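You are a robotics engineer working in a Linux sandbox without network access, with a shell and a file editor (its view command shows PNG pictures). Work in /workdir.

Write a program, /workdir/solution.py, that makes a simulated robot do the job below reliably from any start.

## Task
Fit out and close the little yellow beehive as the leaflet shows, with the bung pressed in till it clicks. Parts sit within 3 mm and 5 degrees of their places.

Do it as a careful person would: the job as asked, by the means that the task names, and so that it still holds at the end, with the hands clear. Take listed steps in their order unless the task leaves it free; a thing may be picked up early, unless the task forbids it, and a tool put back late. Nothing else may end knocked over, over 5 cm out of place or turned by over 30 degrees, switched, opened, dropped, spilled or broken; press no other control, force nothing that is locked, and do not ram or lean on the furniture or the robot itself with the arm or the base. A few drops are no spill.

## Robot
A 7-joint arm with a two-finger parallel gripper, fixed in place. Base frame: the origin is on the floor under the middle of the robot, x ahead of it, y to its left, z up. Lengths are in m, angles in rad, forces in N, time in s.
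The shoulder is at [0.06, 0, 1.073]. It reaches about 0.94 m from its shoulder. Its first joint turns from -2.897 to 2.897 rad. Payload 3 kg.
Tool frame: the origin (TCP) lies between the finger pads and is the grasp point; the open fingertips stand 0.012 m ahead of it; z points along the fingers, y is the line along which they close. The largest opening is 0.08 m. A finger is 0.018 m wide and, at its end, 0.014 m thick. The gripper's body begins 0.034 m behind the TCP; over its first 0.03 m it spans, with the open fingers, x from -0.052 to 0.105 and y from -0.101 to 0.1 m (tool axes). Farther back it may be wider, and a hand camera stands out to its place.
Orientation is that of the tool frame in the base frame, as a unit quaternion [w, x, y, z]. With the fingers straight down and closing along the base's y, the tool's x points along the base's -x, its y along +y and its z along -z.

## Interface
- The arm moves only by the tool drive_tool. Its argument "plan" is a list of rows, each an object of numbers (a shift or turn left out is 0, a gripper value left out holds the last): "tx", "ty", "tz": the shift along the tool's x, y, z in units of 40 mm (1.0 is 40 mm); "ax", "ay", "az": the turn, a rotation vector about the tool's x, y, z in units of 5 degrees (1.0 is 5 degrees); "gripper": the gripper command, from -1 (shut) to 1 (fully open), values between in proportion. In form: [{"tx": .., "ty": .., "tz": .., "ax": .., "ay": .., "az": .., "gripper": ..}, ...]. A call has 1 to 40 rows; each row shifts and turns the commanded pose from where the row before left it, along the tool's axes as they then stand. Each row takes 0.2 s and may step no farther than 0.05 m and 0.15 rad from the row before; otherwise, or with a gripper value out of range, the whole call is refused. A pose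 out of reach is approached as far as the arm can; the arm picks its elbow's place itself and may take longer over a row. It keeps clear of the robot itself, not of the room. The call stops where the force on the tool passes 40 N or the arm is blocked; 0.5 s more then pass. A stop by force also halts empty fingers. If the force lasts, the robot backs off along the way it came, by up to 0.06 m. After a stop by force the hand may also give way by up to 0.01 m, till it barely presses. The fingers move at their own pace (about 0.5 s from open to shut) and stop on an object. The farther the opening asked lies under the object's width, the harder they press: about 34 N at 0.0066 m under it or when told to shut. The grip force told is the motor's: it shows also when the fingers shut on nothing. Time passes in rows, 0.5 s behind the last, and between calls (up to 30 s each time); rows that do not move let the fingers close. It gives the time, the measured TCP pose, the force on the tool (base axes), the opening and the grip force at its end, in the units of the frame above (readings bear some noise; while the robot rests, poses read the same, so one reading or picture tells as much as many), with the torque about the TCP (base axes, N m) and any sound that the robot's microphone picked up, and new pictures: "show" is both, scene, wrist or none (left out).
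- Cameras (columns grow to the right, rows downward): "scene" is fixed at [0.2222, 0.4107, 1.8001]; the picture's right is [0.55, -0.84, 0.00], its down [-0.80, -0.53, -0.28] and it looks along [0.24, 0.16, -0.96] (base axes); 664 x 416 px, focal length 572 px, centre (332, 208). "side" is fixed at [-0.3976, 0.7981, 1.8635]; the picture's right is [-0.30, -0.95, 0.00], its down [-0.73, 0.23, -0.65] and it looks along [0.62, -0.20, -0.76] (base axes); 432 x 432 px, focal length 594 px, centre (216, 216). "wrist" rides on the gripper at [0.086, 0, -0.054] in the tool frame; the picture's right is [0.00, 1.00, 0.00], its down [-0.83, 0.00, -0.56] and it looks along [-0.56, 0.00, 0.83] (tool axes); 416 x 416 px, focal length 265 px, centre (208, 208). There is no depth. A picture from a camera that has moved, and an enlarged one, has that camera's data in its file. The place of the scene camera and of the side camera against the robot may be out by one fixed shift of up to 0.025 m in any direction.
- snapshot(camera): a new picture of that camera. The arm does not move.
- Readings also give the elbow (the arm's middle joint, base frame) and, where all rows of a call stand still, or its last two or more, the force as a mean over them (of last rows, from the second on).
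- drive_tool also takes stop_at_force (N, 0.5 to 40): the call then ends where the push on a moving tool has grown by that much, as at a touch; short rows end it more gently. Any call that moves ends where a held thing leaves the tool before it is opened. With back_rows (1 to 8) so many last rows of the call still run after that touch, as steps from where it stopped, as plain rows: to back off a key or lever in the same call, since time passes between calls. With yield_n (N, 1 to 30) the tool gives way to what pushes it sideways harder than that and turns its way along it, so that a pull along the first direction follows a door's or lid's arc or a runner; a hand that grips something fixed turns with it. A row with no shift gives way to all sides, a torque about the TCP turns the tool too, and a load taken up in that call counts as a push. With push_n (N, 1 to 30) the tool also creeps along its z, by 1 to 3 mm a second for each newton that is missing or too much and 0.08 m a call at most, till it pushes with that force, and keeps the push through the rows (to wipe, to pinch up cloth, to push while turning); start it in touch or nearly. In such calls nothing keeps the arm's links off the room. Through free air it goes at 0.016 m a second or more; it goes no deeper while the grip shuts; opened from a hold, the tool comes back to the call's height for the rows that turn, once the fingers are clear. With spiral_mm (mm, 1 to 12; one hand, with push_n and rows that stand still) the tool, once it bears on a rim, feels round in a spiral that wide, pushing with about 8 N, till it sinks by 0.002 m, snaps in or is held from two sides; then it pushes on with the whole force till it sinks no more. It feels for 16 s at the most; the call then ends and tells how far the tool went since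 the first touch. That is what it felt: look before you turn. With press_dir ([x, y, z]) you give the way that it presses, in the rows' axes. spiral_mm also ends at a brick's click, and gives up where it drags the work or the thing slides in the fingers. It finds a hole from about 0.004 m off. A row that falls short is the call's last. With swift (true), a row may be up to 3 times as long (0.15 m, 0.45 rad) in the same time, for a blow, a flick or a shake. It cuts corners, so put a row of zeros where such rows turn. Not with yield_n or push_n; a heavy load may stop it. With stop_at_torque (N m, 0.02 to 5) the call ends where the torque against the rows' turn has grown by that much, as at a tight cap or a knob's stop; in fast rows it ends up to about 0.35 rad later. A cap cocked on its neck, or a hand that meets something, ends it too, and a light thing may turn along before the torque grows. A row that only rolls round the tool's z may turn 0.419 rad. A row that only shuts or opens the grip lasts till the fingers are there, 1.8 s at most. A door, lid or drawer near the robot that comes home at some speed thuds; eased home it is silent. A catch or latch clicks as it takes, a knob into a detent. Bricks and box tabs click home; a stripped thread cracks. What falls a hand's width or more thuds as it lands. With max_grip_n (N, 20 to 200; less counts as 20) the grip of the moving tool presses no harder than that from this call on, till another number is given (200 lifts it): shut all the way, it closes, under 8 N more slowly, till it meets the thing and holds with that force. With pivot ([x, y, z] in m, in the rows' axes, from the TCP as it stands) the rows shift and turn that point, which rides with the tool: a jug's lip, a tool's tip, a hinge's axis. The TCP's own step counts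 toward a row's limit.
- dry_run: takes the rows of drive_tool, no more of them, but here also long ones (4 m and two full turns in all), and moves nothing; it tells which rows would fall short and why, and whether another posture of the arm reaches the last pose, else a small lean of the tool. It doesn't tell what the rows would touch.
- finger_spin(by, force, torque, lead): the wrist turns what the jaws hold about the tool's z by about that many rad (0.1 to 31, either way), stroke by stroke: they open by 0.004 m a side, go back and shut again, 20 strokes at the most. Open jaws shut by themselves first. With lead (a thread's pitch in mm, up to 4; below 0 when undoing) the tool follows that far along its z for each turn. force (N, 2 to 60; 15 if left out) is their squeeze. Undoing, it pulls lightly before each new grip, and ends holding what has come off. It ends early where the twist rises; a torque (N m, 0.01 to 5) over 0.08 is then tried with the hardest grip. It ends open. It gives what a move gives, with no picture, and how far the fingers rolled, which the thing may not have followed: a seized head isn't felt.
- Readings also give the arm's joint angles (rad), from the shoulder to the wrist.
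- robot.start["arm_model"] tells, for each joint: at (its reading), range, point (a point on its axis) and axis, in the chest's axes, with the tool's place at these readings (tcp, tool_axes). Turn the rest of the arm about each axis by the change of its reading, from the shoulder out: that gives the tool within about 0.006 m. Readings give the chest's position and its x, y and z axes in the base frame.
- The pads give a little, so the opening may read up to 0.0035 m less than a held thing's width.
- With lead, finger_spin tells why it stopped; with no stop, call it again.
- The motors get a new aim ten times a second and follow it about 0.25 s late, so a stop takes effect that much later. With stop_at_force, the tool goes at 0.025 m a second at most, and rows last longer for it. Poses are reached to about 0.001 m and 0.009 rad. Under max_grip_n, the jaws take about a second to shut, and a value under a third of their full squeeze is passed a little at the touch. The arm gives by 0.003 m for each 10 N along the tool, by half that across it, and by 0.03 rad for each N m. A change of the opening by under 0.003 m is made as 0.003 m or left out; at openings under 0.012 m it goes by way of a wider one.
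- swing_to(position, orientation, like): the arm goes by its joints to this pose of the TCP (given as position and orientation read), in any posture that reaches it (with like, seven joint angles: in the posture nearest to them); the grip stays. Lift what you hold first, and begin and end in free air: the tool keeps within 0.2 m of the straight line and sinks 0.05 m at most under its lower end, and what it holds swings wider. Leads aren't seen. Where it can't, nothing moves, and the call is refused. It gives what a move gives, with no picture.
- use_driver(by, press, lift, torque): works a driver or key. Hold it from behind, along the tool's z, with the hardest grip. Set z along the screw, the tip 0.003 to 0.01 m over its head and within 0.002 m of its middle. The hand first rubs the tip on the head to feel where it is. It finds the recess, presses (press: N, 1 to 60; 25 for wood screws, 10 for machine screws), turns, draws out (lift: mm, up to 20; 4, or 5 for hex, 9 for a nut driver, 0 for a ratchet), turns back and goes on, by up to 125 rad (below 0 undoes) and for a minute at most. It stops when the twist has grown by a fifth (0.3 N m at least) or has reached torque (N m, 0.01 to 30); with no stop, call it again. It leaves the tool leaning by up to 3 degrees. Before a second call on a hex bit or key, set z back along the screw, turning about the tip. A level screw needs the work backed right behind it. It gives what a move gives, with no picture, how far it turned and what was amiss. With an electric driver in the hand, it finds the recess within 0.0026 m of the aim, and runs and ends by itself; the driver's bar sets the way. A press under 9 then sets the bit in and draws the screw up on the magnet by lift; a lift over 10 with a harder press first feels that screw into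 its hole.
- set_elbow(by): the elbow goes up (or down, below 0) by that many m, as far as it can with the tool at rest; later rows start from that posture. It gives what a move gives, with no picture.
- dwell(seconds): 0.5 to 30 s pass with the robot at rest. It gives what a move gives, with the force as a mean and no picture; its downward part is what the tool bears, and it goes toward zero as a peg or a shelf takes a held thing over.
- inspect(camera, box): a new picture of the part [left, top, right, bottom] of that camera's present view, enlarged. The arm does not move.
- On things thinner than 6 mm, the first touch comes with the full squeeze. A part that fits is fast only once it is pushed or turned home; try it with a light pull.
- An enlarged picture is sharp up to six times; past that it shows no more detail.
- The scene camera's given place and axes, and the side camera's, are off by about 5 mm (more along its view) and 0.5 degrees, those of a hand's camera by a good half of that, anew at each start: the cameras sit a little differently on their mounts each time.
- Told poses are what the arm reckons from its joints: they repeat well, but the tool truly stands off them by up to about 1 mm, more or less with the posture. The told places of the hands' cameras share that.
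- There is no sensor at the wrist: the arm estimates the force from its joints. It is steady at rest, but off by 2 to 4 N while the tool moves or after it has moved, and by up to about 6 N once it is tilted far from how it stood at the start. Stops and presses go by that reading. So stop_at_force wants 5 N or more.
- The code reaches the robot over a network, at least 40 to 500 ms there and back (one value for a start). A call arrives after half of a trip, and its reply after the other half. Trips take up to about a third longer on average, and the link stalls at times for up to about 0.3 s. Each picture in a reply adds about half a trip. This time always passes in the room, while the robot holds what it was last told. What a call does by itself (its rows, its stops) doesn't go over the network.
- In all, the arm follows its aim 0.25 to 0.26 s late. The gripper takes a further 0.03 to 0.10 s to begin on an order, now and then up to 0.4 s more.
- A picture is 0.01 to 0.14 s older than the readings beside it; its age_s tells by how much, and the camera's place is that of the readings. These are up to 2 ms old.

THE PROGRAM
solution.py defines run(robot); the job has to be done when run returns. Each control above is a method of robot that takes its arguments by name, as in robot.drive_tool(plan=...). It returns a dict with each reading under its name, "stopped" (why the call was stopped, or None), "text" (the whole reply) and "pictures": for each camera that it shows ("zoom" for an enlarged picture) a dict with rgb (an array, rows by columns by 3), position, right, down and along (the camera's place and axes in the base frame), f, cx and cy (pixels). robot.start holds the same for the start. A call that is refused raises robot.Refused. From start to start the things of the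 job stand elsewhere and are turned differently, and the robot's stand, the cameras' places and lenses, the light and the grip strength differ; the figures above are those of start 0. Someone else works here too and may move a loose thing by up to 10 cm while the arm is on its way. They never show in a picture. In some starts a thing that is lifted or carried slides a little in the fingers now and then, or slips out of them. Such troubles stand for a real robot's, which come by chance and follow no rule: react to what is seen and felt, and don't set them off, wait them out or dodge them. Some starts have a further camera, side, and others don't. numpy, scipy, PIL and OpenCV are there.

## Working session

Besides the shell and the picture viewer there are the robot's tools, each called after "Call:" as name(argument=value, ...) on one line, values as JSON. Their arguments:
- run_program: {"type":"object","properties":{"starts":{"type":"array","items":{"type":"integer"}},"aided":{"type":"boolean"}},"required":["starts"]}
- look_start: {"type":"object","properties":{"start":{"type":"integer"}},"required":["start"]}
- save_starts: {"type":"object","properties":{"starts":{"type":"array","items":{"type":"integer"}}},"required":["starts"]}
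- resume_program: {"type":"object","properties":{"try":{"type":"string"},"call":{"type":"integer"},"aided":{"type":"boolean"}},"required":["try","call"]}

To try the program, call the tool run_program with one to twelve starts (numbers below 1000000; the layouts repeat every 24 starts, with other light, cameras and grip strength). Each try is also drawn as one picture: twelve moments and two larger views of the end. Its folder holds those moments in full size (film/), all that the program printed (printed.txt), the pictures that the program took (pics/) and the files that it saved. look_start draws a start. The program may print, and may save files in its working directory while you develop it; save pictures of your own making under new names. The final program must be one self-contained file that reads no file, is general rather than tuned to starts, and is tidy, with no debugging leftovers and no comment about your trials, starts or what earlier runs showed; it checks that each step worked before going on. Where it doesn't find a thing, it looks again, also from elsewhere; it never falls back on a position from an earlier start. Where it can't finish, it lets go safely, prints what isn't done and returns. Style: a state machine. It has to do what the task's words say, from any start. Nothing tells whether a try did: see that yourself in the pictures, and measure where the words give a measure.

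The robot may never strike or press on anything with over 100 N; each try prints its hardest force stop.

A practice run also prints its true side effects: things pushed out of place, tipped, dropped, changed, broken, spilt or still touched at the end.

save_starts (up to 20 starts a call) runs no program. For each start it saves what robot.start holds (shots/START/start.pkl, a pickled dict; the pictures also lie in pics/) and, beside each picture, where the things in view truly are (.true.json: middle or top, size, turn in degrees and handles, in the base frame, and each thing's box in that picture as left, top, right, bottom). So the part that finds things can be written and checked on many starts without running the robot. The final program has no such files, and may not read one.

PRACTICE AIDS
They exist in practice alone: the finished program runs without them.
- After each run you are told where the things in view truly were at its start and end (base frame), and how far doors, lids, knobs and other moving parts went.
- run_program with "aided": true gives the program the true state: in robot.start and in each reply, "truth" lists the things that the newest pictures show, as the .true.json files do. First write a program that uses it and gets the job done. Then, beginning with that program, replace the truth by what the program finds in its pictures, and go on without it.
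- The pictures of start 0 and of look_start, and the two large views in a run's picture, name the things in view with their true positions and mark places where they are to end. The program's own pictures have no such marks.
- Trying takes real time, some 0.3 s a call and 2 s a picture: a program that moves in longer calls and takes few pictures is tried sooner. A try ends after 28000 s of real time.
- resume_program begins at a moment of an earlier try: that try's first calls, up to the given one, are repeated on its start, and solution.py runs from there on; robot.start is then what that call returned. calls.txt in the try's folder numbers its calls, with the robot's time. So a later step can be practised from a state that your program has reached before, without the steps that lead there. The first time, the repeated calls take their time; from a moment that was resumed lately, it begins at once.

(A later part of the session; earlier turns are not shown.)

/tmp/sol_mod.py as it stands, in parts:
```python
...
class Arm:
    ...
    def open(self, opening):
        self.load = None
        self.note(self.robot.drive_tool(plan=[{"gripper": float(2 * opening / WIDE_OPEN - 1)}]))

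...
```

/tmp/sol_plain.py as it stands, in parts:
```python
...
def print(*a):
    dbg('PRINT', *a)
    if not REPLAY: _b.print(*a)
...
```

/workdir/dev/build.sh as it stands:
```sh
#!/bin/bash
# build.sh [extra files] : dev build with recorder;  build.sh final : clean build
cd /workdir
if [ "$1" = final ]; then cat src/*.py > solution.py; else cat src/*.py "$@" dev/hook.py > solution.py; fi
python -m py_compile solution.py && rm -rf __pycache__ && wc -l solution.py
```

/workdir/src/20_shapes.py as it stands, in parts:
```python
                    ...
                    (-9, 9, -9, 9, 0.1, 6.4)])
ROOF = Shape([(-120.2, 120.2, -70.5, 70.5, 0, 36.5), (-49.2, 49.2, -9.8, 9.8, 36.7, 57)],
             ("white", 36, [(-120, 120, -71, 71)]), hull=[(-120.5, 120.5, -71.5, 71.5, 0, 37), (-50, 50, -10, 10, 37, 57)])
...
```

```bash
cd /workdir; sed -i 's/(-49.2, 49.2, -9.8, 9.8, 36.7, 57)/(-49.2, 49.2, -9.8, 9.8, 36.5, 57)/' src/20_shapes.py; dev/build.sh; cp -r src src_bak4; cat src/40_arm.py
```

```text
2315 solution.py
# ----------------------------------------------------------------------------
# The arm: what it can reach, how it moves and how it takes pictures
# ----------------------------------------------------------------------------

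HAND = boxes_mm((-30, 30, -102, 102, -130, -34), (-52, -30, -21, 21, -85, -40), (30, 80, -7, 7, -112, -66),
                (75, 112, -14, 14, -85, -45), (-60, 60, -60, 60, -290, -130))
FINGER_TIP, FINGER_HALF_WIDTH, WIDE_OPEN = 12 * MM, 9 * MM, 80 * MM
ROW_KEYS = ("tx", "ty", "tz", "ax", "ay", "az")
ROW_UNITS = np.array([40 * MM] * 3 + [5 * DEG] * 3)
TOUCH = 6.5     # N: a push that counts as contact


@lru_cache
def fingers(opening):
    half = opening / 2 / MM
    return boxes_mm(*[span for s in (-1, 1) for span in ((-9, 9, s * half, s * (half + 14), -10, 12),
                                                         (-11, 11, s * half, s * (half + 27), -34, -10))])


def hand_pose(position, heading, tilt):
    """Fingers down, the camera on the side `heading`, the fingertips swung that way by `tilt`."""
    return upright(position, heading) @ turn(x=np.pi) @ turn(y=tilt)


def backed(tool, by):
    """The tool's pose drawn upward between the planes of its finger pads."""
    return shift(*-by * plumb(tool)[:3, 2]) @ tool


def divided(A, B, length, angle):
    """Even steps from A to B, of at most that length and angle."""
    way = offset(B, A)
    count = int(max(np.linalg.norm(way[:3]) / length, np.linalg.norm(way[3:]) / angle)) + 1
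    return [between(A, B, k / count) for k in range(1, count + 1)]


def eased(count):
    """Shares of a way for so many rows, slow at both ends."""
    return 0.5 - 0.5 * np.cos(np.pi * np.arange(1, count + 1) / count)


class Reach:
    """The arm's geometry with the elbow held high."""

    def __init__(self, start):
        model = start["arm_model"]
        points = np.array(model["point"])
        self.shoulder = start["chest position"] + points[1] @ start["chest axes"]
        self.upper_arm, self.forearm = (np.linalg.norm(points[a] - points[b]) for a, b in ((3, 1), (4, 3)))
        self.wrist_back = (model["tcp"] - points[5]) @ model["axis"][6]
        self.wrist_side = np.linalg.norm(np.cross(model["tcp"] - points[5], model["axis"][6]))
        self.ranges = np.array(model["range"])
        self.links = list(zip(points, np.array(model["axis"]), model["at"]))
        self.chest = pose(np.transpose(start["chest axes"]), start["chest position"])
        self.flange = pose(np.transpose(model["tool_axes"]), model["tcp"])

    def tool_at(self, joints):
        T = self.chest
        for (point, axis, zero), angle in zip(self.links, joints):
            T = T @ shift(*point) @ turn(*axis * (angle - zero)) @ shift(*-point)
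        return T @ self.flange

    def posture(self, T):
        """Wrist, elbow and the last joint's angle for a pose of the tool."""
        flange, elbow = apply(T, (0, 0, -self.wrist_back)), self.shoulder
        usual = unit(np.cross(np.cross((0, 0, 1), flange - elbow), T[:3, 2]) @ T[:3, :2])
        for _ in range(3):
            inward = (elbow - flange) @ T[:3, :2]
            inward = unit(inward * np.sign(inward @ usual) + 0.04 * usual)
            wrist = flange + self.wrist_side * T[:3, :2] @ inward
            span = np.linalg.norm(wrist - self.shoulder)
            along = (wrist - self.shoulder) / span
            out = (span ** 2 + self.upper_arm ** 2 - self.forearm ** 2) / (2 * span)
            up = np.sqrt(max(self.upper_arm ** 2 - out ** 2, 0)) * unit([0, 0, 1] - along[2] * along)
            elbow = self.shoulder + out * along + up
        middle = self.ranges[6].mean()
        return wrist, elbow, middle + wrap(-np.arctan2(inward[1], inward[0]) - middle)

    def core(self, T):
        """Points inside the wrist and the forearm, which are about 0.05 m thicker than these."""
        wrist, elbow, _ = self.posture(T)
        bulge = 0.085 * unit(np.cross(T[:3, 2], elbow - wrist))
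        line = np.linspace(wrist, elbow, 13)
        return np.vstack([line, line[:5] + bulge])

    def spare(self, T):
        """How much farther the arm could stretch and fold (m), its last joint turn and its wrist straighten (rad)."""
        wrist, elbow, spin = self.posture(T)
        out = unit((T[:3, 3] - self.shoulder) * [1, 1, 0])
        stretch = self.upper_arm + self.forearm - 6 * MM - np.linalg.norm(wrist - self.shoulder)
        bend = np.arctan2((wrist - elbow) @ out, (elbow - wrist)[2]) - np.arctan2(T[:3, 2] @ out, -T[2, 2])
        turn_left = min(spin - self.ranges[6, 0], self.ranges[6, 1] - spin)
        return stretch, (wrist - self.shoulder) @ out - 0.21, turn_left, bend

    def bearing(self, point):
        return np.arctan2(*(point - self.shoulder)[1::-1])

    def drawn_in(self, T, margin=5 * MM):
        """The pose, shifted level toward the robot, or away from it, as far as the arm needs to get there."""
        inward = unit((self.shoulder - T[:3, 3]) * [1, 1, 0])
        for _ in range(3):
            stretch, fold = self.spare(T)[:2]
            T = shift(*inward * (max(margin - stretch, 0) - max(margin - fold, 0))) @ T
        return T

    def crossing(self, A, B, step=0.025):
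        """Poses from A to B, turning the way round that the last joint allows."""
        normal = np.cross(A[:3, 2], B[:3, 2])
        swing = normal * np.arctan2(np.linalg.norm(normal), A[:3, 2] @ B[:3, 2]) / max(np.linalg.norm(normal), 1e-9)
        untwisted = pose(turn(*swing)[:3, :3] @ A[:3, :3], B[:3, 3])
        short, ways = yaw_of(inverse(untwisted) @ B), []
        for twist in (short, short - 2 * np.pi * np.sign(short)):
            count = np.linalg.norm((B - A)[:3, 3]) / step + (abs(twist) + np.linalg.norm(swing)) / 0.09
            ways.append([self.drawn_in(between(A, untwisted, share) @ turn(z=share * twist), 0)
                         for share in eased(int(count) + 2)])
        return max(ways, key=lambda way: min(0.02, *(self.spare(T)[2] for T in way)))


class Slipped(Exception):
    """The held part has left the fingers."""


class Blocked(Exception):
    """A move through what should be free air has met something."""


class Arm:
    """The robot with its last readings. `aim` is the commanded pose, `tool` the measured one."""

    def __init__(self, robot):
        self.robot = robot
        self.reach = Reach(robot.start)
        self.load = None        # the width of what the fingers hold
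        self.heard = ""
        self.note(robot.start)
        self.aim = self.tool
        self.lens = View(robot.start["pictures"]["wrist"])
        self.lens_place = inverse(self.tool) @ self.lens.told
        self.mount = np.eye(4)  # how the hand camera truly sits against its told place

    def note(self, reply):
        w, x, y, z = reply["orientation"]
        self.tool = pose(Rotation.from_quat([x, y, z, w]).as_matrix(), reply["position"])
        self.width, self.elbow = reply["width"], np.array(reply["elbow"])
        self.force, self.joints = np.array(reply["force"]), np.array(reply["joint angles"])
        self.heard += str(reply.get("heard", ""))
        if self.load and (self.width < 0.5 * self.load or "left the tool" in str(reply.get("stopped"))):
            self.load = None
            self.aim = self.tool
            raise Slipped

    def drive(self, poses, **options):
        """Run through the poses, one row each; False if the move was cut short."""
        poses = [T for A, B in zip([self.aim] + poses, poses) for T in divided(A, B, 0.048, 0.145)]
        for begin in range(0, len(poses), 40):
            chunk = poses[begin:begin + 40]
            rows = [dict(zip(ROW_KEYS, map(float, offset(B, A) / ROW_UNITS)))
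                    for A, B in zip([self.aim] + chunk, chunk)]
            reply = self.robot.drive_tool(plan=rows, **options)
            self.note(reply)
            if "out of reach" in reply["text"] and np.abs(offset(chunk[-1], self.tool) / MM_DEG).max() > 3:
                self.aim = self.tool
                return False
            if reply["stopped"]:
                nearest = min(chunk, key=lambda T: np.linalg.norm(offset(T, self.tool) / ROW_UNITS))
                self.aim = pose(nearest[:3, :3], self.tool[:3, 3])
                return False
            self.aim = chunk[-1]
        return True

    def fly(self, poses):
        if not self.drive(poses):
            raise Blocked

    def move(self, target, step=0.02):
        way = offset(target, self.aim)
        count = int(np.linalg.norm(way[:3]) / step + np.linalg.norm(way[3:]) / 0.08) + 1
        if np.abs(way).max() > 1e-4:
            self.fly([between(self.aim, target, share) for share in eased(count)])

    def rise(self, by, step=0.02):
        if by > 0:
            self.move(self.reach.drawn_in(raised(self.aim, by), 0), step)

    def cross(self, target):
        self.unwind()
        self.fly(self.reach.crossing(self.aim, target))
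        self.lift_elbow()

    def lift_elbow(self):
        if self.elbow[2] < self.reach.posture(self.tool)[1][2] - 0.025:
            self.note(self.robot.set_elbow(by=0.3))

    def unwind(self):
        """If the wrist has turned over, or a joint stands at its end, go up and bring it back joint by joint."""
        reach = self.reach
        if abs(self.joints[4]) < 100 * DEG and np.abs(self.joints[:, None] - reach.ranges).min() > 0.04:
            return
        above = raised(self.aim, max(reach.shoulder[2] - self.aim[2, 3], 0))
        self.drive([reach.drawn_in(T) for T in divided(self.aim, above, 0.012, 1)])
        shoulder = self.joints[1] - 2.5 * max(reach.shoulder[2] - self.aim[2, 3], 0)
        for goal in ({1: shoulder}, {5: 0.6}, {4: 0, 5: 0.8, 6: reach.ranges[6].mean()}):
            joints = np.array([goal.get(k, angle) for k, angle in enumerate(self.joints)])
            way = [reach.tool_at(self.joints + share * (joints - self.joints)) for share in eased(36)]
            self.drive([raised(T, max(way[0][2, 3] - T[2, 3], 0)) for T in way])
        dbg('UNWOUND!', self.joints, self.tool[:3, 3], self.tool[:3, 2])
        self.lift_elbow()

    def feel(self, target, step=2 * MM, force=TOUCH):
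        """Go in short rows until something is touched; False if something was."""
        return self.drive(divided(self.aim, target, step, 0.03), stop_at_force=force)

    def settle(self, target):
        """Come down onto the target in small steps, each taking out half of the arm's lag; False at a touch."""
        heights = np.array([6, 4.5, 3, 1.5, 0, 0, 0, 0, 0]) * MM
        if not self.feel(backed(target, heights[0]), 3 * MM):
            return False
        for height, lower in zip(heights, heights[1:]):
            miss = (backed(target, height) - self.tool)[:3, 3]
            if height == 0 and np.linalg.norm(miss * [1, 1, 0.5]) < 0.35 * MM:
                break
            if not self.feel(backed(shift(*0.5 * miss) @ self.aim, lower - height), 4 * MM):
                return False
        return True

    def open(self, opening):
        self.load = None
        self.note(self.robot.drive_tool(plan=[{"gripper": float(2 * opening / WIDE_OPEN - 1)}]))

    def shut(self):
        self.note(self.robot.drive_tool(plan=[{"gripper": -1.0}, {}]))

    def scene(self):
        return View(self.robot.snapshot(camera="scene")["pictures"]["scene"])

    def camera_at(self, tool):
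        return tool @ self.lens_place @ self.mount

    def look(self, points=None):
        """A view through the hand camera, enlarged to these points if any are given."""
        cover = [(self.tool, fingers(self.width + 2 * MM) + [[-1.5 * MM], [1.5 * MM]] * np.array([1, 0, 1]))]
        if points is not None:
            self.lens.camera = self.camera_at(self.tool)
            pixels = np.clip(self.lens.project(points), 0, self.lens.size)
            side = np.clip(np.ptp(pixels, axis=0).max(), self.lens.size[0] / 5, self.lens.size[0])
            corner = np.clip((pixels.min(0) + pixels.max(0) - side) / 2, 0, self.lens.size - side)
            if side < 0.95 * self.lens.size[0]:
                reply = self.robot.inspect(camera="wrist", box=[float(v) for v in (*corner, *corner + side)])
                return View(reply["pictures"]["zoom"], self.mount, cover)
        return View(self.robot.snapshot(camera="wrist")["pictures"]["wrist"], self.mount, cover)

    def view_pose(self, point, heading, tilt, distance):
        """The tool's pose that has the point at this distance, in the picture's middle above the fingers."""
        T = hand_pose((0, 0, 0), heading, tilt)
        ahead = apply(self.camera_at(T), distance * unit(np.array([0, -0.2, 1])))
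        return self.reach.drawn_in(shift(*point - ahead) @ T)
```

Call:
run_program(starts=[10,49,53,55,56,57], aided=true)

```text
start 10: the program ran to its end; ended at 956 s after 600 calls; force stops 0; side effects: none; picture: runs/035_start10/film.png
truly, at the start (base frame, m): comb frame middle [0.346, 0.5, 0.797], turned 135.0 degrees; comb frame middle [0.313, 0.533, 0.797], turned 135.0 degrees; comb frame middle [0.28, 0.567, 0.797], turned 135.0 degrees; comb frame middle [0.247, 0.6, 0.797], turned 135.0 degrees; queen excluder middle [0.453, 0.602, 0.789], turned 134.0 degrees; bee feeder middle [0.593, 0.595, 0.784], turned -138.0 degrees; entrance block middle [0.367, 0.634, 0.751], turned -153.0 degrees; crown board middle [0.674, 0.072, 0.75], turned -93.0 degrees; hive roof middle [0.787, 0.296, 0.768], turned 130.0 degrees; feed hole bung middle [0.403, 0.736, 0.749], turned -108.0 degrees; beehive leaflet middle [0.298, 0.297, 0.873], turned 136.0 degrees; frame holder middle [0.297, 0.55, 0.79], turned 135.0 degrees; mating hive body middle [0.511, 0.441, 0.79], turned 135.0 degrees; excluder holder middle [0.451, 0.603, 0.751], turned 134.0 degrees
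truly, at the end (base frame, m): comb frame middle [0.555, 0.37, 0.797], turned 135.0 degrees; comb frame middle [0.532, 0.395, 0.797], turned 135.0 degrees; comb frame middle [0.507, 0.42, 0.797], turned 135.0 degrees; comb frame middle [0.483, 0.443, 0.797], turned 135.0 degrees; queen excluder middle [0.467, 0.461, 0.794], turned 135.0 degrees; bee feeder middle [0.447, 0.48, 0.794], turned 135.0 degrees; entrance block middle [0.571, 0.458, 0.761], turned 135.0 degrees; crown board middle [0.499, 0.429, 0.85], turned -45.0 degrees; hive roof middle [0.499, 0.428, 0.858], turned 135.0 degrees; feed hole bung middle [0.499, 0.429, 0.849], turned -123.0 degrees; beehive leaflet middle [0.298, 0.297, 0.873], turned 136.0 degrees; mating hive body middle [0.511, 0.44, 0.79], turned 135.0 degrees; frame holder middle [0.297, 0.55, 0.79], turned 135.0 degrees; excluder holder middle [0.452, 0.603, 0.751], turned 133.0 degrees

start 49: the program ran to its end; ended at 819 s after 465 calls; force stops 0; side effects: none; picture: runs/035_start49/film.png
truly, at the start (base frame, m): comb frame middle [0.344, 0.506, 0.797], turned 136.0 degrees; comb frame middle [0.31, 0.539, 0.797], turned 136.0 degrees; comb frame middle [0.276, 0.571, 0.797], turned 136.0 degrees; comb frame middle [0.242, 0.604, 0.797], turned 136.0 degrees; queen excluder middle [0.463, 0.627, 0.789], turned 132.0 degrees; bee feeder middle [0.389, 0.668, 0.784], turned 127.0 degrees; entrance block middle [0.106, 0.577, 0.751], turned 10.0 degrees; crown board middle [0.64, 0.195, 0.75], turned 135.0 degrees; hive roof middle [0.792, 0.261, 0.768], turned 131.0 degrees; feed hole bung middle [0.271, 0.721, 0.749], turned 46.0 degrees; beehive leaflet middle [0.33, 0.259, 0.873], turned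 135.0 degrees; frame holder middle [0.293, 0.555, 0.79], turned 136.0 degrees; mating hive body middle [0.511, 0.441, 0.79], turned 135.0 degrees
truly, at the end (base frame, m): comb frame middle [0.556, 0.371, 0.797], turned 135.0 degrees; comb frame middle [0.531, 0.395, 0.797], turned 135.0 degrees; comb frame middle [0.507, 0.42, 0.797], turned 135.0 degrees; comb frame middle [0.483, 0.444, 0.797], turned 135.0 degrees; queen excluder middle [0.466, 0.461, 0.794], turned 135.0 degrees; bee feeder middle [0.447, 0.48, 0.794], turned 135.0 degrees; entrance block middle [0.571, 0.458, 0.761], turned -44.0 degrees; crown board middle [0.499, 0.428, 0.85], turned 135.0 degrees; hive roof middle [0.498, 0.428, 0.858], turned 135.0 degrees; feed hole bung middle [0.499, 0.428, 0.849], turned 47.0 degrees; beehive leaflet middle [0.33, 0.259, 0.873], turned 135.0 degrees; mating hive body middle [0.511, 0.441, 0.79], turned 135.0 degrees; frame holder middle [0.293, 0.555, 0.79], turned 136.0 degrees; excluder holder middle [0.462, 0.629, 0.751], turned 132.0 degrees

start 53: the program ran to its end; ended at 1359 s after 622 calls; force stops 0; side effects: none; picture: runs/035_start53/film.png
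truly, at the start (base frame, m): comb frame middle [0.808, -0.084, 0.797], turned -90.0 degrees; comb frame middle [0.808, -0.131, 0.797], turned -90.0 degrees; comb frame middle [0.809, -0.178, 0.797], turned -90.0 degrees; comb frame middle [0.809, -0.225, 0.797], turned -90.0 degrees; queen excluder middle [0.643, -0.061, 0.789], turned -90.0 degrees; bee feeder middle [0.61, -0.147, 0.784], turned -115.0 degrees; entrance block middle [0.894, -0.304, 0.751], turned -88.0 degrees; crown board middle [0.808, 0.359, 0.75], turned -94.0 degrees; hive roof middle [0.628, 0.361, 0.768], turned -90.0 degrees; feed hole bung middle [0.617, -0.242, 0.749], turned -44.0 degrees; excluder holder middle [0.643, -0.063, 0.751], turned -90.0 degrees; frame holder middle [0.809, -0.155, 0.79], turned -90.0 degrees; mating hive body middle [0.727, 0.1, 0.79], turned -90.0 degrees
truly, at the end (base frame, m): comb frame middle [0.745, 0.181, 0.797], turned -90.0 degrees; comb frame middle [0.745, 0.147, 0.797], turned -90.0 degrees; comb frame middle [0.745, 0.113, 0.797], turned -90.0 degrees; comb frame middle [0.744, 0.079, 0.797], turned -90.0 degrees; queen excluder middle [0.744, 0.055, 0.794], turned -90.0 degrees; bee feeder middle [0.745, 0.029, 0.794], turned -90.0 degrees; entrance block middle [0.672, 0.131, 0.761], turned -90.0 degrees; crown board middle [0.747, 0.1, 0.85], turned -90.0 degrees; hive roof middle [0.746, 0.1, 0.858], turned -90.0 degrees; feed hole bung middle [0.747, 0.1, 0.849], turned -44.0 degrees; mating hive body middle [0.727, 0.101, 0.79], turned -90.0 degrees; beehive leaflet middle [0.988, 0.142, 0.873], turned -90.0 degrees; frame holder middle [0.809, -0.154, 0.79], turned -89.0 degrees; excluder holder middle [0.643, -0.063, 0.751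], turned -90.0 degrees

start 55: the program ran to its end; ended at 914 s after 462 calls; force stops 0; side effects: none; picture: runs/035_start55/film.png
truly, at the start (base frame, m): comb frame middle [0.654, 0.325, 0.797], turned -43.0 degrees; comb frame middle [0.688, 0.293, 0.797], turned -43.0 degrees; comb frame middle [0.722, 0.261, 0.797], turned -43.0 degrees; comb frame middle [0.757, 0.23, 0.797], turned -43.0 degrees; queen excluder middle [0.542, 0.239, 0.789], turned -43.0 degrees; bee feeder middle [0.61, 0.196, 0.784], turned -41.0 degrees; entrance block middle [0.552, 0.111, 0.751], turned 61.0 degrees; crown board middle [0.35, 0.654, 0.75], turned -45.0 degrees; hive roof middle [0.212, 0.559, 0.768], turned -49.0 degrees; feed hole bung middle [0.657, 0.065, 0.749], turned -128.0 degrees; mating hive body middle [0.479, 0.408, 0.79], turned -45.0 degrees; beehive leaflet middle [0.66, 0.59, 0.873], turned -45.0 degrees; excluder holder middle [0.544, 0.237, 0.751], turned -43.0 degrees
truly, at the end (base frame, m): comb frame middle [0.434, 0.478, 0.797], turned -45.0 degrees; comb frame middle [0.459, 0.454, 0.797], turned -45.0 degrees; comb frame middle [0.483, 0.43, 0.797], turned -45.0 degrees; comb frame middle [0.507, 0.405, 0.797], turned -45.0 degrees; queen excluder middle [0.524, 0.388, 0.794], turned -45.0 degrees; bee feeder middle [0.543, 0.369, 0.794], turned -45.0 degrees; entrance block middle [0.419, 0.39, 0.761], turned 135.0 degrees; crown board middle [0.492, 0.422, 0.85], turned -45.0 degrees; hive roof middle [0.491, 0.421, 0.858], turned -45.0 degrees; feed hole bung middle [0.492, 0.422, 0.849], turned -129.0 degrees; mating hive body middle [0.479, 0.408, 0.79], turned -45.0 degrees; excluder holder middle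 [0.545, 0.237, 0.751], turned -43.0 degrees; beehive leaflet middle [0.66, 0.59, 0.873], turned -45.0 degrees; frame holder middle [0.706, 0.277, 0.79], turned -43.0 degrees

start 56: the program ran to its end; ended at 956 s after 511 calls; force stops 0; side effects: none; picture: runs/035_start56/film.png
truly, at the start (base frame, m): comb frame middle [0.664, 0.488, 0.797], turned -45.0 degrees; comb frame middle [0.698, 0.455, 0.797], turned -45.0 degrees; comb frame middle [0.731, 0.422, 0.797], turned -45.0 degrees; comb frame middle [0.764, 0.389, 0.797], turned -45.0 degrees; queen excluder middle [0.556, 0.395, 0.789], turned -53.0 degrees; bee feeder middle [0.822, 0.345, 0.784], turned -18.0 degrees; entrance block middle [0.629, 0.342, 0.751], turned 35.0 degrees; crown board middle [0.35, 0.795, 0.75], turned -45.0 degrees; hive roof middle [0.214, 0.711, 0.768], turned -49.0 degrees; feed hole bung middle [0.567, 0.271, 0.749], turned -107.0 degrees
truly, at the end (base frame, m): comb frame middle [0.434, 0.619, 0.797], turned -45.0 degrees; comb frame middle [0.459, 0.595, 0.797], turned -45.0 degrees; comb frame middle [0.483, 0.571, 0.797], turned -45.0 degrees; comb frame middle [0.508, 0.547, 0.797], turned -45.0 degrees; queen excluder middle [0.525, 0.53, 0.794], turned -45.0 degrees; bee feeder middle [0.542, 0.511, 0.794], turned -45.0 degrees; entrance block middle [0.419, 0.532, 0.761], turned -45.0 degrees; crown board middle [0.491, 0.562, 0.85], turned -45.0 degrees; hive roof middle [0.491, 0.561, 0.858], turned -45.0 degrees; feed hole bung middle [0.491, 0.562, 0.849], turned -107.0 degrees; mating hive body middle [0.479, 0.549, 0.79], turned -45.0 degrees; excluder holder middle [0.557, 0.393, 0.751], turned -53.0 degrees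; beehive leaflet middle [0.66, 0.731, 0.873], turned -45.0 degrees; frame holder middle [0.714, 0.439, 0.79], turned -45.0 degrees

start 57: the program ran to its end; ended at 1049 s after 525 calls; force stops 0; side effects: none; picture: runs/035_start57/film.png
truly, at the start (base frame, m): comb frame middle [0.735, 0.276, 0.797], turned -45.0 degrees; comb frame middle [0.768, 0.243, 0.797], turned -45.0 degrees; comb frame middle [0.802, 0.209, 0.797], turned -45.0 degrees; comb frame middle [0.835, 0.176, 0.797], turned -45.0 degrees; queen excluder middle [0.636, 0.173, 0.789], turned -42.0 degrees; bee feeder middle [0.446, 0.247, 0.784], turned 40.0 degrees; entrance block middle [0.738, 0.138, 0.751], turned 142.0 degrees; crown board middle [0.421, 0.583, 0.75], turned -45.0 degrees; hive roof middle [0.304, 0.448, 0.768], turned -47.0 degrees; feed hole bung middle [0.74, -0.028, 0.749], turned 87.0 degrees; excluder holder middle [0.638, 0.172, 0.751], turned -42.0 degrees; mating hive body middle [0.549, 0.337, 0.79], turned -45.0 degrees; frame holder middle [0.785, 0.226, 0.79], turned -45.0 degrees
truly, at the end (base frame, m): comb frame middle [0.506, 0.407, 0.797], turned -45.0 degrees; comb frame middle [0.53, 0.383, 0.797], turned -45.0 degrees; comb frame middle [0.554, 0.359, 0.797], turned -45.0 degrees; comb frame middle [0.577, 0.334, 0.797], turned -45.0 degrees; queen excluder middle [0.594, 0.316, 0.794], turned -45.0 degrees; bee feeder middle [0.614, 0.298, 0.794], turned -45.0 degrees; entrance block middle [0.489, 0.32, 0.761], turned 135.0 degrees; crown board middle [0.562, 0.351, 0.85], turned -45.0 degrees; hive roof middle [0.562, 0.351, 0.858], turned -45.0 degrees; feed hole bung middle [0.562, 0.351, 0.849],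 turned 84.0 degrees; mating hive body middle [0.549, 0.337, 0.79], turned -45.0 degrees; beehive leaflet middle [0.731, 0.519, 0.873], turned -45.0 degrees; excluder holder middle [0.637, 0.173, 0.751], turned -42.0 degrees
```

```bash
cd /workdir/dev; python ev.py 035; grep -h "\] far " ../runs/035*/log.txt | cut -c1-110 | head -20
```

```text
035_start10 601 OK  1.7 1.2 0.3 1.2 1.2 0.7 0.3 1.9 1.9 1.1 HELD1@266 INSERT FAILED@357 INSERT FAILED@369 INSERT FAILED@384 INSERT FAILED@399 OFFSEAT!@557 HELD1@577
035_start49 466 OK  0.3 0.4 0.3 0.3 0.8 1.4 0.7 0.8 0.8 0.6 HELD1@441
035_start53 623 OK  1.0 1.0 1.0 0.0 0.0 0.0 0.0 2.2 2.2 1.5 INSERT FAILED@57 HELD1@61 CLEARING!@314 INSERT FAILED@427
035_start55 463 OK  0.3 0.4 0.3 0.8 0.8 1.4 0.3 1.3 1.3 0.9 HELD1@135
035_start56 512 OK  1.1 1.6 1.1 0.8 0.8 1.4 0.7 0.8 0.8 1.1 HELD1@237 HELD1@240
035_start57 526 OK  1.2 0.7 0.3 1.1 1.1 1.1 0.7 1.3 1.3 1.4 HELD1@48 HELD1@228 SLIPPED@280 FOUND!@297 FOUND!@305 HELD1@454
[28] far queen excluder 1.000 [-0.5 -0.1 -0.   0.  -2.5 -0. ] 0.767
[512] far hive body 0.810 [ 1.5  0.5  0.1  0.  -0.   0.8] 0.753
[29] far queen excluder 1.000 [-0.3 -0.2 -0.   0.1 -2.5  0. ] 0.758
[29] far queen excluder 1.000 [-0.4  0.1 -0.  -0.  -2.4 -0. ] 0.416
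[571] far crown board 0.967 [-0.2  2.2  0.1 -0.  -0.  -0.4] 0.635
[28] far queen excluder 1.000 [ 2.6 -0.1  0.   0.  -4.4  0. ] 0.780
[70] far feeder 0.905 [-1.7 -1.1  0.1 -0.   0.   1.9] 0.500
[29] far queen excluder 1.000 [-0.3  0.2 -0.  -0.  -2.5 -0. ] 0.402
[28] far queen excluder 1.000 [-0.5 -0.3 -0.   0.  -2.4  0.1] 0.739
[75] far feeder 0.936 [-0.3 -0.6  0.5 -0.  -0.  -3.5] 0.517
```

```bash
cd /workdir/dev; ./rng 035_start10 330 600 135 | grep -v "CHOOSE\|GLANCE" | head -120
```

```text
[339] shut 49.100 [ 0.37 -0.02 0.17 0 -0.3 0.22] [ 1.1 -1. -1.1]
[345] held 0.889 [-0.9 0 -0.1 -0.3 0 0 ]
[345] adjust hive body 0.939 [-0.2 0.7 -0.5 0 0 0.1]
[354] mouth True [-0.3 0.2 8.2 0 0. -0.4]
[355] down False [ 0 -0.3 3.2 0 0. -0.4] [ 1.4 -2.2 -0.4]
[357] held 0.000 [-0.9 0 -0.1 -0.3 0 0 ]
[357] INSERT FAILED 3.209
[361] held 0.921 [-0.9 0.1 -0.1 -0.2 0 0 ]
[361] follow hive body 0.906 [-0.2 0.1 -0.1 0.1 0 0 ] seen 0.400
[366] mouth True [ 0 -0.2 8.4 -0.1 0.1 -0.3]
[367] down False [-0.2 -0.4 3.3 -0.1 0.1 -0.3] [ 1.3 -0.5 -0.4]
[369] held 0.000 [-0.9 0.1 -0.1 -0.2 0 0 ]
[369] INSERT FAILED 3.276
[373] held 0.912 [-1. 0.1 0 -0.2 -0.1 -0.1]
[373] follow hive body 0.912 [ 0.2 0.1 -0.2 0.1 0 0 ] seen 0.400
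[381] mouth True [ 0.7 0 8.3 -0.3 0.2 -0.2]
[382] down False [ 0.6 -0.6 6.4 -0.3 0.2 -0.2] [ 0.8 -1.1 -1. ]
[384] held 0.000 [-1. 0.1 0 -0.2 -0.1 -0.1]
[384] INSERT FAILED 6.411
[388] held 0.911 [-0.9 0 -0.2 -0.2 -0.1 -0.1]
[388] follow hive body 0.899 [-0.1 0.2 0.4 0 0 -0.1] seen 0.400
[396] mouth True [-1.1 -0.1 8. -0.4 0.1 -0.3]
[397] down False [-1.2 -1.2 6.3 -0.4 0.1 -0.3] [ 0.7 -1.3 0.2]
[399] held 0.000 [-0.9 0 -0.2 -0.2 -0.1 -0.1]
[399] INSERT FAILED 6.290
[403] held 0.935 [-0.7 0 -0.2 -0.1 -0.1 0 ]
[403] follow hive body 0.888 [-0.1 0 0. 0 0 0 ] seen 0.400
[411] mouth True [ 0 0.7 8. -0.3 0.3 -0.1]
[412] down False [-0.1 1. 0.3 -0.3 0.3 -0.1] [ 0.1 -1.1 0.5]
[417] follow hive body 0.928 [ 0.3 0.2 0 -0.1 0 0 ] seen 0.777
[417] CHECK entrance block 0.864 [ 0.1 -0.1 0 -0.1 0 0 ] rival 0.835 [-0.2 -0.5 0.8 -0.5 0.3 0.1]
[423] plan 0.446 [49. 0.4 19.6] tilt -4 entry [ 0 0. 0 0 0 0.] drop 0.000
[425] find roof False 0.560
[427] follow crown board 0.988 [ 0.5 -2. 0.2 0 0. 0 ] seen 0.942
[429] follow crown board 0.979 [ 0.7 -0.5 -0.1 0 0. -0.1] seen 0.616
[436] shut 13.800 [ 0.18 0 -0.17 -0.18 0.55 -0.15] [ 0.8 -0.4 -0.7]
[442] held 0.968 [-0.2 0.1 0.1 0.2 -0.1 0.1]
[442] adjust hive body 0.820 [ 0.1 -0.1 -0.1 0 0. 0 ]
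[449] mouth True [ 0 0.2 3.6 0.5 -0.4 -0.1]
[450] down False [ 0 0.4 0.8 0.5 -0.1 -0.1] [ 0 0.3 -1.2]
[454] adjust hive body 0.653 [ 1.2 -0.5 0.2 0 0 0.2]
[454] follow hive body 0.561 [ 1.3 -0.6 0.2 0 0 0.3] seen 0.316
[454] CHECK crown board 0.932 [ 0.2 -0.4 0 -0.1 -0.1 -0.2] rival 0.926 [ 0.2 -0.6 0.4 -0.3 -0.2 -0.2]
[460] plan 1.657 [-1.7 0 22. ] tilt 16 entry [0 0 0 0. 0 0.] drop 0.000
[463] find frame holder False 0.560
[465] follow bung 0.987 [ 0 2. 0.1 0 0 0 ] seen 1.000
[467] follow bung 0.949 [-0.2 0.7 0 0 0 0 ] seen 1.000
[478] shut 35.900 [ 0.07 -1.07 0.13 -0.63 0.24 0.05] [-1.3 0.1 -1.3]
[484] held 0.808 [-1.3 0 0.3 0.1 0 0 ]
[484] follow crown board 0.976 [-1.7 0.5 0.5 0 0. -0.1] seen 0.578
[487] held 0.707 [-1.2 0 0.4 0.2 -0.1 0.1]
[487] follow crown board 0.980 [ 0.2 0 0.1 0 0. -0.1] seen 0.429
[496] mouth True [ 0.7 -1. 8.1 -0.4 -0.1 0 ]
[497] down False [ 1.2 -0.8 1.3 -0.4 -0.1 0 ] [-1.9 0.9 -1.3]
[497] == PRESS bung
[498] SOUND heard snap
[499] pressed -0.264 [-0.8 1.1 -2.2] snap
[503] follow crown board 0.956 [0 -1. -0.4 0 0 -0.7] seen 0.849
[503] CHECK bung 0.886 [-0.2 0.5 0 0. 0 0 ] rival 0.910 [-0.2 2.7 -2.4 2.4 -0.4 0 ]
[512] adjust hive body 0.654 [ 1.4 0.5 -0.2 0 0 0.7]
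[512] far hive body 0.810 [ 1.5 0.5 0.1 0 0 0.8] 0.753
[512] follow hive body 0.753 [ 1.4 0.5 -0.2 0 0 0.7] seen 0.231
[512] CHECK crown board 0.961 [-0.8 -1.2 0.1 0 -0.2 -0.9] rival 0.961 [-0.8 -1.3 0.3 -0.1 -0.2 -0.9]
[518] plan 0.702 [-2.1 0 52.4] tilt 20 entry [ 0 0 0 0 0 -0.] drop 0.000
[522] follow roof 0.818 [-0.1 -1.9 -0.4 0 0. 0.1] seen 0.815
[524] follow roof 0.945 [ 0.6 -0.1 -0.1 0 0. 0 ] seen 0.555
[531] shut 20.000 [ 0.34 0.26 -0.58 0.12 0.12 0.07] [ 0.7 0.9 -2.8]
[537] held 0.634 [ 0.1 0 0 0 -0.5 -0.1]
[537] adjust hive body 0.000 [ 0 0 0 0 0 -0.]
[547] mouth True [ 0.5 0.3 3.4 0.4 -0.5 0.1]
[548] down False [-0.2 0.3 1.1 0 -0.2 0 ] [-0.3 -0.6 -4.7]
[552] adjust hive body 0.951 [-0.4 -1.3 0.2 0 0 0 ]
[552] CHECK roof 0.942 [ 2.1 -0.7 0 -0.2 -0.1 0 ] rival 0.958 [ 2. -0.8 0 -0.4 -0.1 0 ]
[555] adjust hive body 0.722 [ 0.3 1.1 0.1 0 0 0.2]
[555] CHECK roof 0.941 [ 1.9 -0.9 -0.3 -0.3 -0.1 0 ] rival 0.954 [ 2. -1.1 -0.5 -0.4 -0.1 0 ]
[557] adjust hive body 0.977 [-0.3 0.3 0 0. 0 0.1]
[557] CHECK roof 0.852 [ 2.1 -0.9 -0.3 -0.2 -0.1 -0.1] rival 0.854 [ 2.1 -0.8 -0.3 -0.2 -0.1 -0.1]
[557] OFFSEAT!
[557] plan 0.313 [-0.8 0 51.1] tilt 8 entry [0. 0 0. 0 0. 0.] drop 0.000
[559] find crown board False 0.560
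[561] follow roof 0.920 [-0.7 1.3 0.3 0 0. 0 ] seen 0.685
[563] follow roof 0.815 [ 0.6 -0.2 0.2 0 0. 0 ] seen 0.624
[574] shut 20.000 [ 0.3 0.56 -0.49 0.19 0.54 -0.09] [-1.4 1.7 1.2]
[577] HELD1 0.652 [ 1. 0.1 0.2 -0.2 -1. 0 ]
[577] adjust hive body 0.000 [0 0 0. 0 0 0.]
[594] mouth True [ 1.4 0.6 3.1 0.6 -0.5 -0.2]
[595] down False [ 1.1 0.1 0.4 0.1 -0.5 -0.1] [ 0 0.4 -4.3]
[599] adjust hive body 0.952 [-0.1 -1.3 0.3 0 0 0.1]
[599] CHECK roof 0.873 [-0.2 0 -0.2 -0.2 -0.1 -0.3] rival 0.982 [-0.6 -1.1 -1.6 -0.7 -0.2 -0.3]
[599] == FINISH 
[600] cpu 65.853
```

```bash
cd /workdir/dev; cat > /tmp/t.py <<'EOF'
import glob,re
for part in ('entrance block','queen excluder','feeder','crown board','bung','roof'):
  print(part)
  for d in sorted(glob.glob('/workdir/runs/0[23]*')):
    try: txt=open(d+'/log.txt').read()
    except: continue
    cur=None; out=[]
    for l in txt.split('\n'):
        m=re.match(r'\[\d+\] == \w+ (.*)',l)
        if m: cur=m[1]
        m=re.match(r'\[\d+\] down (\w+) \[([^\]]*)\]',l)
        if m and cur==part: out.append('(%s,%s,%s)'%tuple(m[2].split()[:3]))
    if len(out)>1: print('  ',d.split('/')[-1],*out[:7])
    elif out: print('.',end='')
  print()
EOF
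python /tmp/t.py
```

```text
entrance block
   020_start1 (-0.3,1.9,89.5) (-0.1,-0.1,0.3)
   020_start28 (0.5,-0.5,0.7) (-1.7,2.9,91.) (0.2,-0.4,3.9) (0.8,-0.6,6.7) (-0.5,1.1,90.3) (0.2,0.7,1.)
   020_start32 (0.1,-0.1,2.9) (0.4,-0.2,0.4)
..   025_start29 (0.7,-0.7,1.6) (-0.4,-0.4,0.1)
...   033_start38 (-0.6,0.,0.4) (0.2,0.6,0.4)
.   034_start10 (-0.3,-0.3,0.8) (-0.4,0.2,-0.2)
   034_start11 (0.4,0.3,5.5) (-0.5,-0.3,-0.2)
..   034_start4 (0.1,-0.3,1.4) (-0.2,0.4,0.4) (-0.5,0.3,6.3) (-0.4,0.2,6.5) (0.8,-0.1,0.5)
   034_start6 (0.2,-0.4,1.4) (-0.1,0.3,-0.7)
   035_start10 (-0.,0.1,0.1) (0.,-0.3,3.2) (-0.2,-0.4,3.3) (0.6,-0.6,6.4) (-1.2,-1.2,6.3) (-0.1,1.,0.3)
.   035_start53 (0.5,-0.4,0.1) (-0.7,-0.1,6.5) (-0.2,0.2,0.5)
.   035_start56 (0.6,0.4,0.3) (0.3,-0.1,-0.)
   035_start57 (0.2,0.,0.) (-0.1,0.3,1.1)

queen excluder
.......   025_start78 (-0.4,-0.4,89.4) (0.6,2.7,3.9)
......   033_start2 (0.1,0.8,38.5) (0.9,1.3,1.4)
.   033_start38 (-0.1,-0.2,44.5) (0.,0.2,13.4) (-1.5,0.2,2.3)
..   034_start11 (0.3,-1.,89.3) (0.2,0.1,55.7) (-1.3,-0.7,93.9) (-0.2,1.3,4.)
...   034_start6 (-0.6,0.3,85.1) (0.1,0.8,-1.4)
..   035_start53 (-0.5,-0.3,45.9) (-0.7,-0.8,-1.5)
...
feeder
.......   026_start26 (0.3,-0.1,-0.1) (0.,0.5,0.2)
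...   032_start39 (-0.2,0.3,15.3) (-0.2,0.4,15.2) (1.7,0.4,15.1) (-1.3,-0.,15.1) (0.5,1.3,15.) (-1.5,0.1,18.2) (0.3,-0.6,17.4)
................
crown board
...........   034_start36 (0.1,-0.3,-0.3) (0.2,0.4,-1.4) (0.4,0.1,-0.5)
........
bung
....................
roof
...   032_start37 (0.5,-1.,9.2) (-0.6,-0.2,1.2)
   033_start2 (0.5,0.5,1.5) (-0.2,0.2,0.7)
.   033_start39 (-0.,0.3,1.9) (0.1,0.1,0.7)
..   034_start12 (-0.6,0.7,0.4) (0.7,0.4,0.1)
...   035_start10 (-0.2,0.3,1.1) (1.1,0.1,0.4)
.....
```

```bash
cd /workdir/dev; cat > /tmp/t.py <<'EOF'
import glob,re
for d in sorted(glob.glob('/workdir/runs/03*')):
    try: txt=open(d+'/log.txt').read()
    except: continue
    cur=None; out=[]
    for l in txt.split('\n'):
        m=re.match(r'\[\d+\] == \w+ (.*)',l)
        if m: cur=m[1]
        m=re.match(r'\[\d+\] (mouth|down) (\w+) \[([^\]]*)\]',l)
        if m and cur=='bung': out.append(m[1][0]+'(%s,%s,%s)'%tuple(m[3].split()[:3]))
        m=re.match(r'\[\d+\] CHECK crown board \S+ \[([^\]]*)\]',l)
        if m: out.append('B(%s,%s,%s)'%tuple(m[1].split()[k] for k in (0,1,5)))
    if out: print(d.split('/')[-1],*out[:9])
EOF
python /tmp/t.py; python errs.py 034 035
```

```text
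032_start37 B(0.7,-0.5,0.4) m(0.3,-0.8,8.5) d(-0.,-0.,1.6)
033_start2 B(-0.4,-0.1,-0.4) m(0.,0.5,7.9) d(-0.4,0.5,2.3)
033_start38 B(0.6,-0.1,0.2) m(-0.1,0.1,7.8) d(-0.6,-0.3,2.)
033_start39 B(0.4,1.,-0.2) m(0.,-0.1,7.4) d(-0.,-0.1,1.8)
034_start10 B(-0.1,0.,0.6) m(-0.2,-0.2,7.5) d(1.3,0.6,1.7) B(-0.4,-1.,0.1)
034_start11 B(-0.2,0.3,-0.3) m(-0.,0.6,7.8) d(-0.4,-0.2,2.2) B(0.1,0.5,-0.4)
034_start12 B(0.5,-0.6,-0.9) m(-0.,0.2,7.8) d(-0.,0.,1.8) B(1.5,-0.7,-1.)
034_start36 B(0.5,-0.6,0.3) B(1.5,-0.3,0.3) B(-0.2,-0.4,0.4) B(-0.7,0.3,-0.6) B(-1.,0.4,-0.6) B(-5.1,0.4,-0.6) B(2.,-0.5,-0.4) m(0.3,-0.1,7.7) d(0.3,-0.1,1.7)
034_start4 B(-0.2,-0.5,0.2) m(0.,0.1,8.3) d(-0.4,-0.2,1.9) B(-1.1,-1.,-0.2)
034_start6 B(1.,0.8,-0.7) m(-0.,0.8,8.5) d(-0.3,0.6,2.2) B(0.5,0.3,0.2)
035_start10 B(0.2,-0.4,-0.2) m(0.7,-1.,8.1) d(1.2,-0.8,1.3) B(-0.8,-1.2,-0.9)
035_start49 B(-0.3,1.2,0.3) m(-0.3,-0.1,8.1) d(0.1,-0.,1.5) B(-0.6,-0.3,0.2)
035_start53 B(0.8,-0.4,0.4) m(-0.3,0.2,8.3) d(-0.,0.6,2.1) B(0.2,1.2,-0.1)
035_start55 B(-0.1,1.2,0.) m(-0.3,-0.1,7.4) d(-0.5,-0.,1.5) B(-0.2,1.2,0.)
035_start56 B(1.,0.9,-0.1) m(-0.4,1.2,7.5) d(0.2,1.1,2.3) B(-0.6,0.7,0.)
035_start57 B(-0.1,0.5,0.2) m(0.1,0.2,7.6) d(0.6,0.4,2.3) B(-0.7,0.9,0.1)
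034  10 -0.0,-0.3|-0.2,-0.3|-0.1,-1.7|-0.0,-0.3|-0.7,-1.0|-0.6,-1.0| 0.3,-0.2| 1.4,-1.0| 1.4,-1.0| 4.2,-1.0
034  11 -0.0,-0.3|-0.9, 0.4|-0.1,-0.3|-0.0, 1.1|-0.7, 0.4| 0.1,-0.3|-0.4, 0.6| 0.0, 0.4| 0.0, 0.4| 1.4, 0.4
034  12 -0.0,-0.3|-0.9, 0.4|-0.1,-0.3|-0.0,-0.3|-1.4,-0.3|-1.3, 1.1|-0.4, 0.6|-1.4,-1.0|-1.4,-1.0| 0.0, 0.4
034  36  0.7, 0.4|-0.2, 1.1|-0.1, 1.1|-0.0,-0.3|-0.7, 0.4| 0.1, 1.1| 0.3,-0.2| 2.1,-0.3| 2.1,-0.3| 1.4, 0.4
034   4  0.7, 0.4|-0.9, 0.4| 0.6, 0.4|-0.0,-0.3|-0.7, 0.4| 0.1, 1.1| 1.0, 0.6|-0.7,-0.3|-0.7,-0.3| 0.7,-0.3
034   6 -0.0, 1.1|-0.9, 0.4| 0.6, 0.4|-0.0, 1.1|-0.7, 0.4|-0.6, 0.4|-0.4, 0.6| 0.7,-0.3| 0.7,-0.3|-0.7,-0.3
035  10 -0.0,-1.7| 0.5,-1.0|-0.1,-0.3| 0.7,-1.0|-0.7,-1.0|-0.6, 0.4| 0.3,-0.2| 0.7,-1.7| 0.7,-1.7| 0.0,-1.0
035  49 -0.0,-0.3|-0.2,-0.3|-0.1,-0.3|-0.0,-0.3|-0.7, 0.4|-1.3,-0.3|-0.4, 0.6|-0.7,-0.3|-0.7,-0.3|-0.0, 0.4
035  53  0.0,-1.0|-1.0,-0.0| 0.0,-1.0| 0.0, 0.0| 0.0, 0.0| 0.0, 0.0|-0.0, 0.0| 1.0, 2.0| 1.0, 2.0| 1.0, 1.0
035  55 -0.0,-0.3|-0.2,-0.3|-0.1,-0.3|-0.7, 0.4|-0.7, 0.4|-1.3,-0.3| 0.3,-0.2|-0.7, 1.1|-0.7, 1.1|-0.7,-0.3
035  56 -0.0, 1.1|-1.6,-0.3|-0.1, 1.1|-0.7, 0.4|-0.7, 0.4|-1.3,-0.3|-0.4, 0.6|-0.7,-0.3|-0.7,-0.3|-0.0,-1.0
035  57  0.7,-1.0| 0.5, 0.4|-0.1,-0.3|-0.0, 1.1| 0.0, 1.1| 0.1, 1.1|-0.4, 0.6|-0.7, 1.1|-0.7, 1.1|-0.7, 1.1
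```

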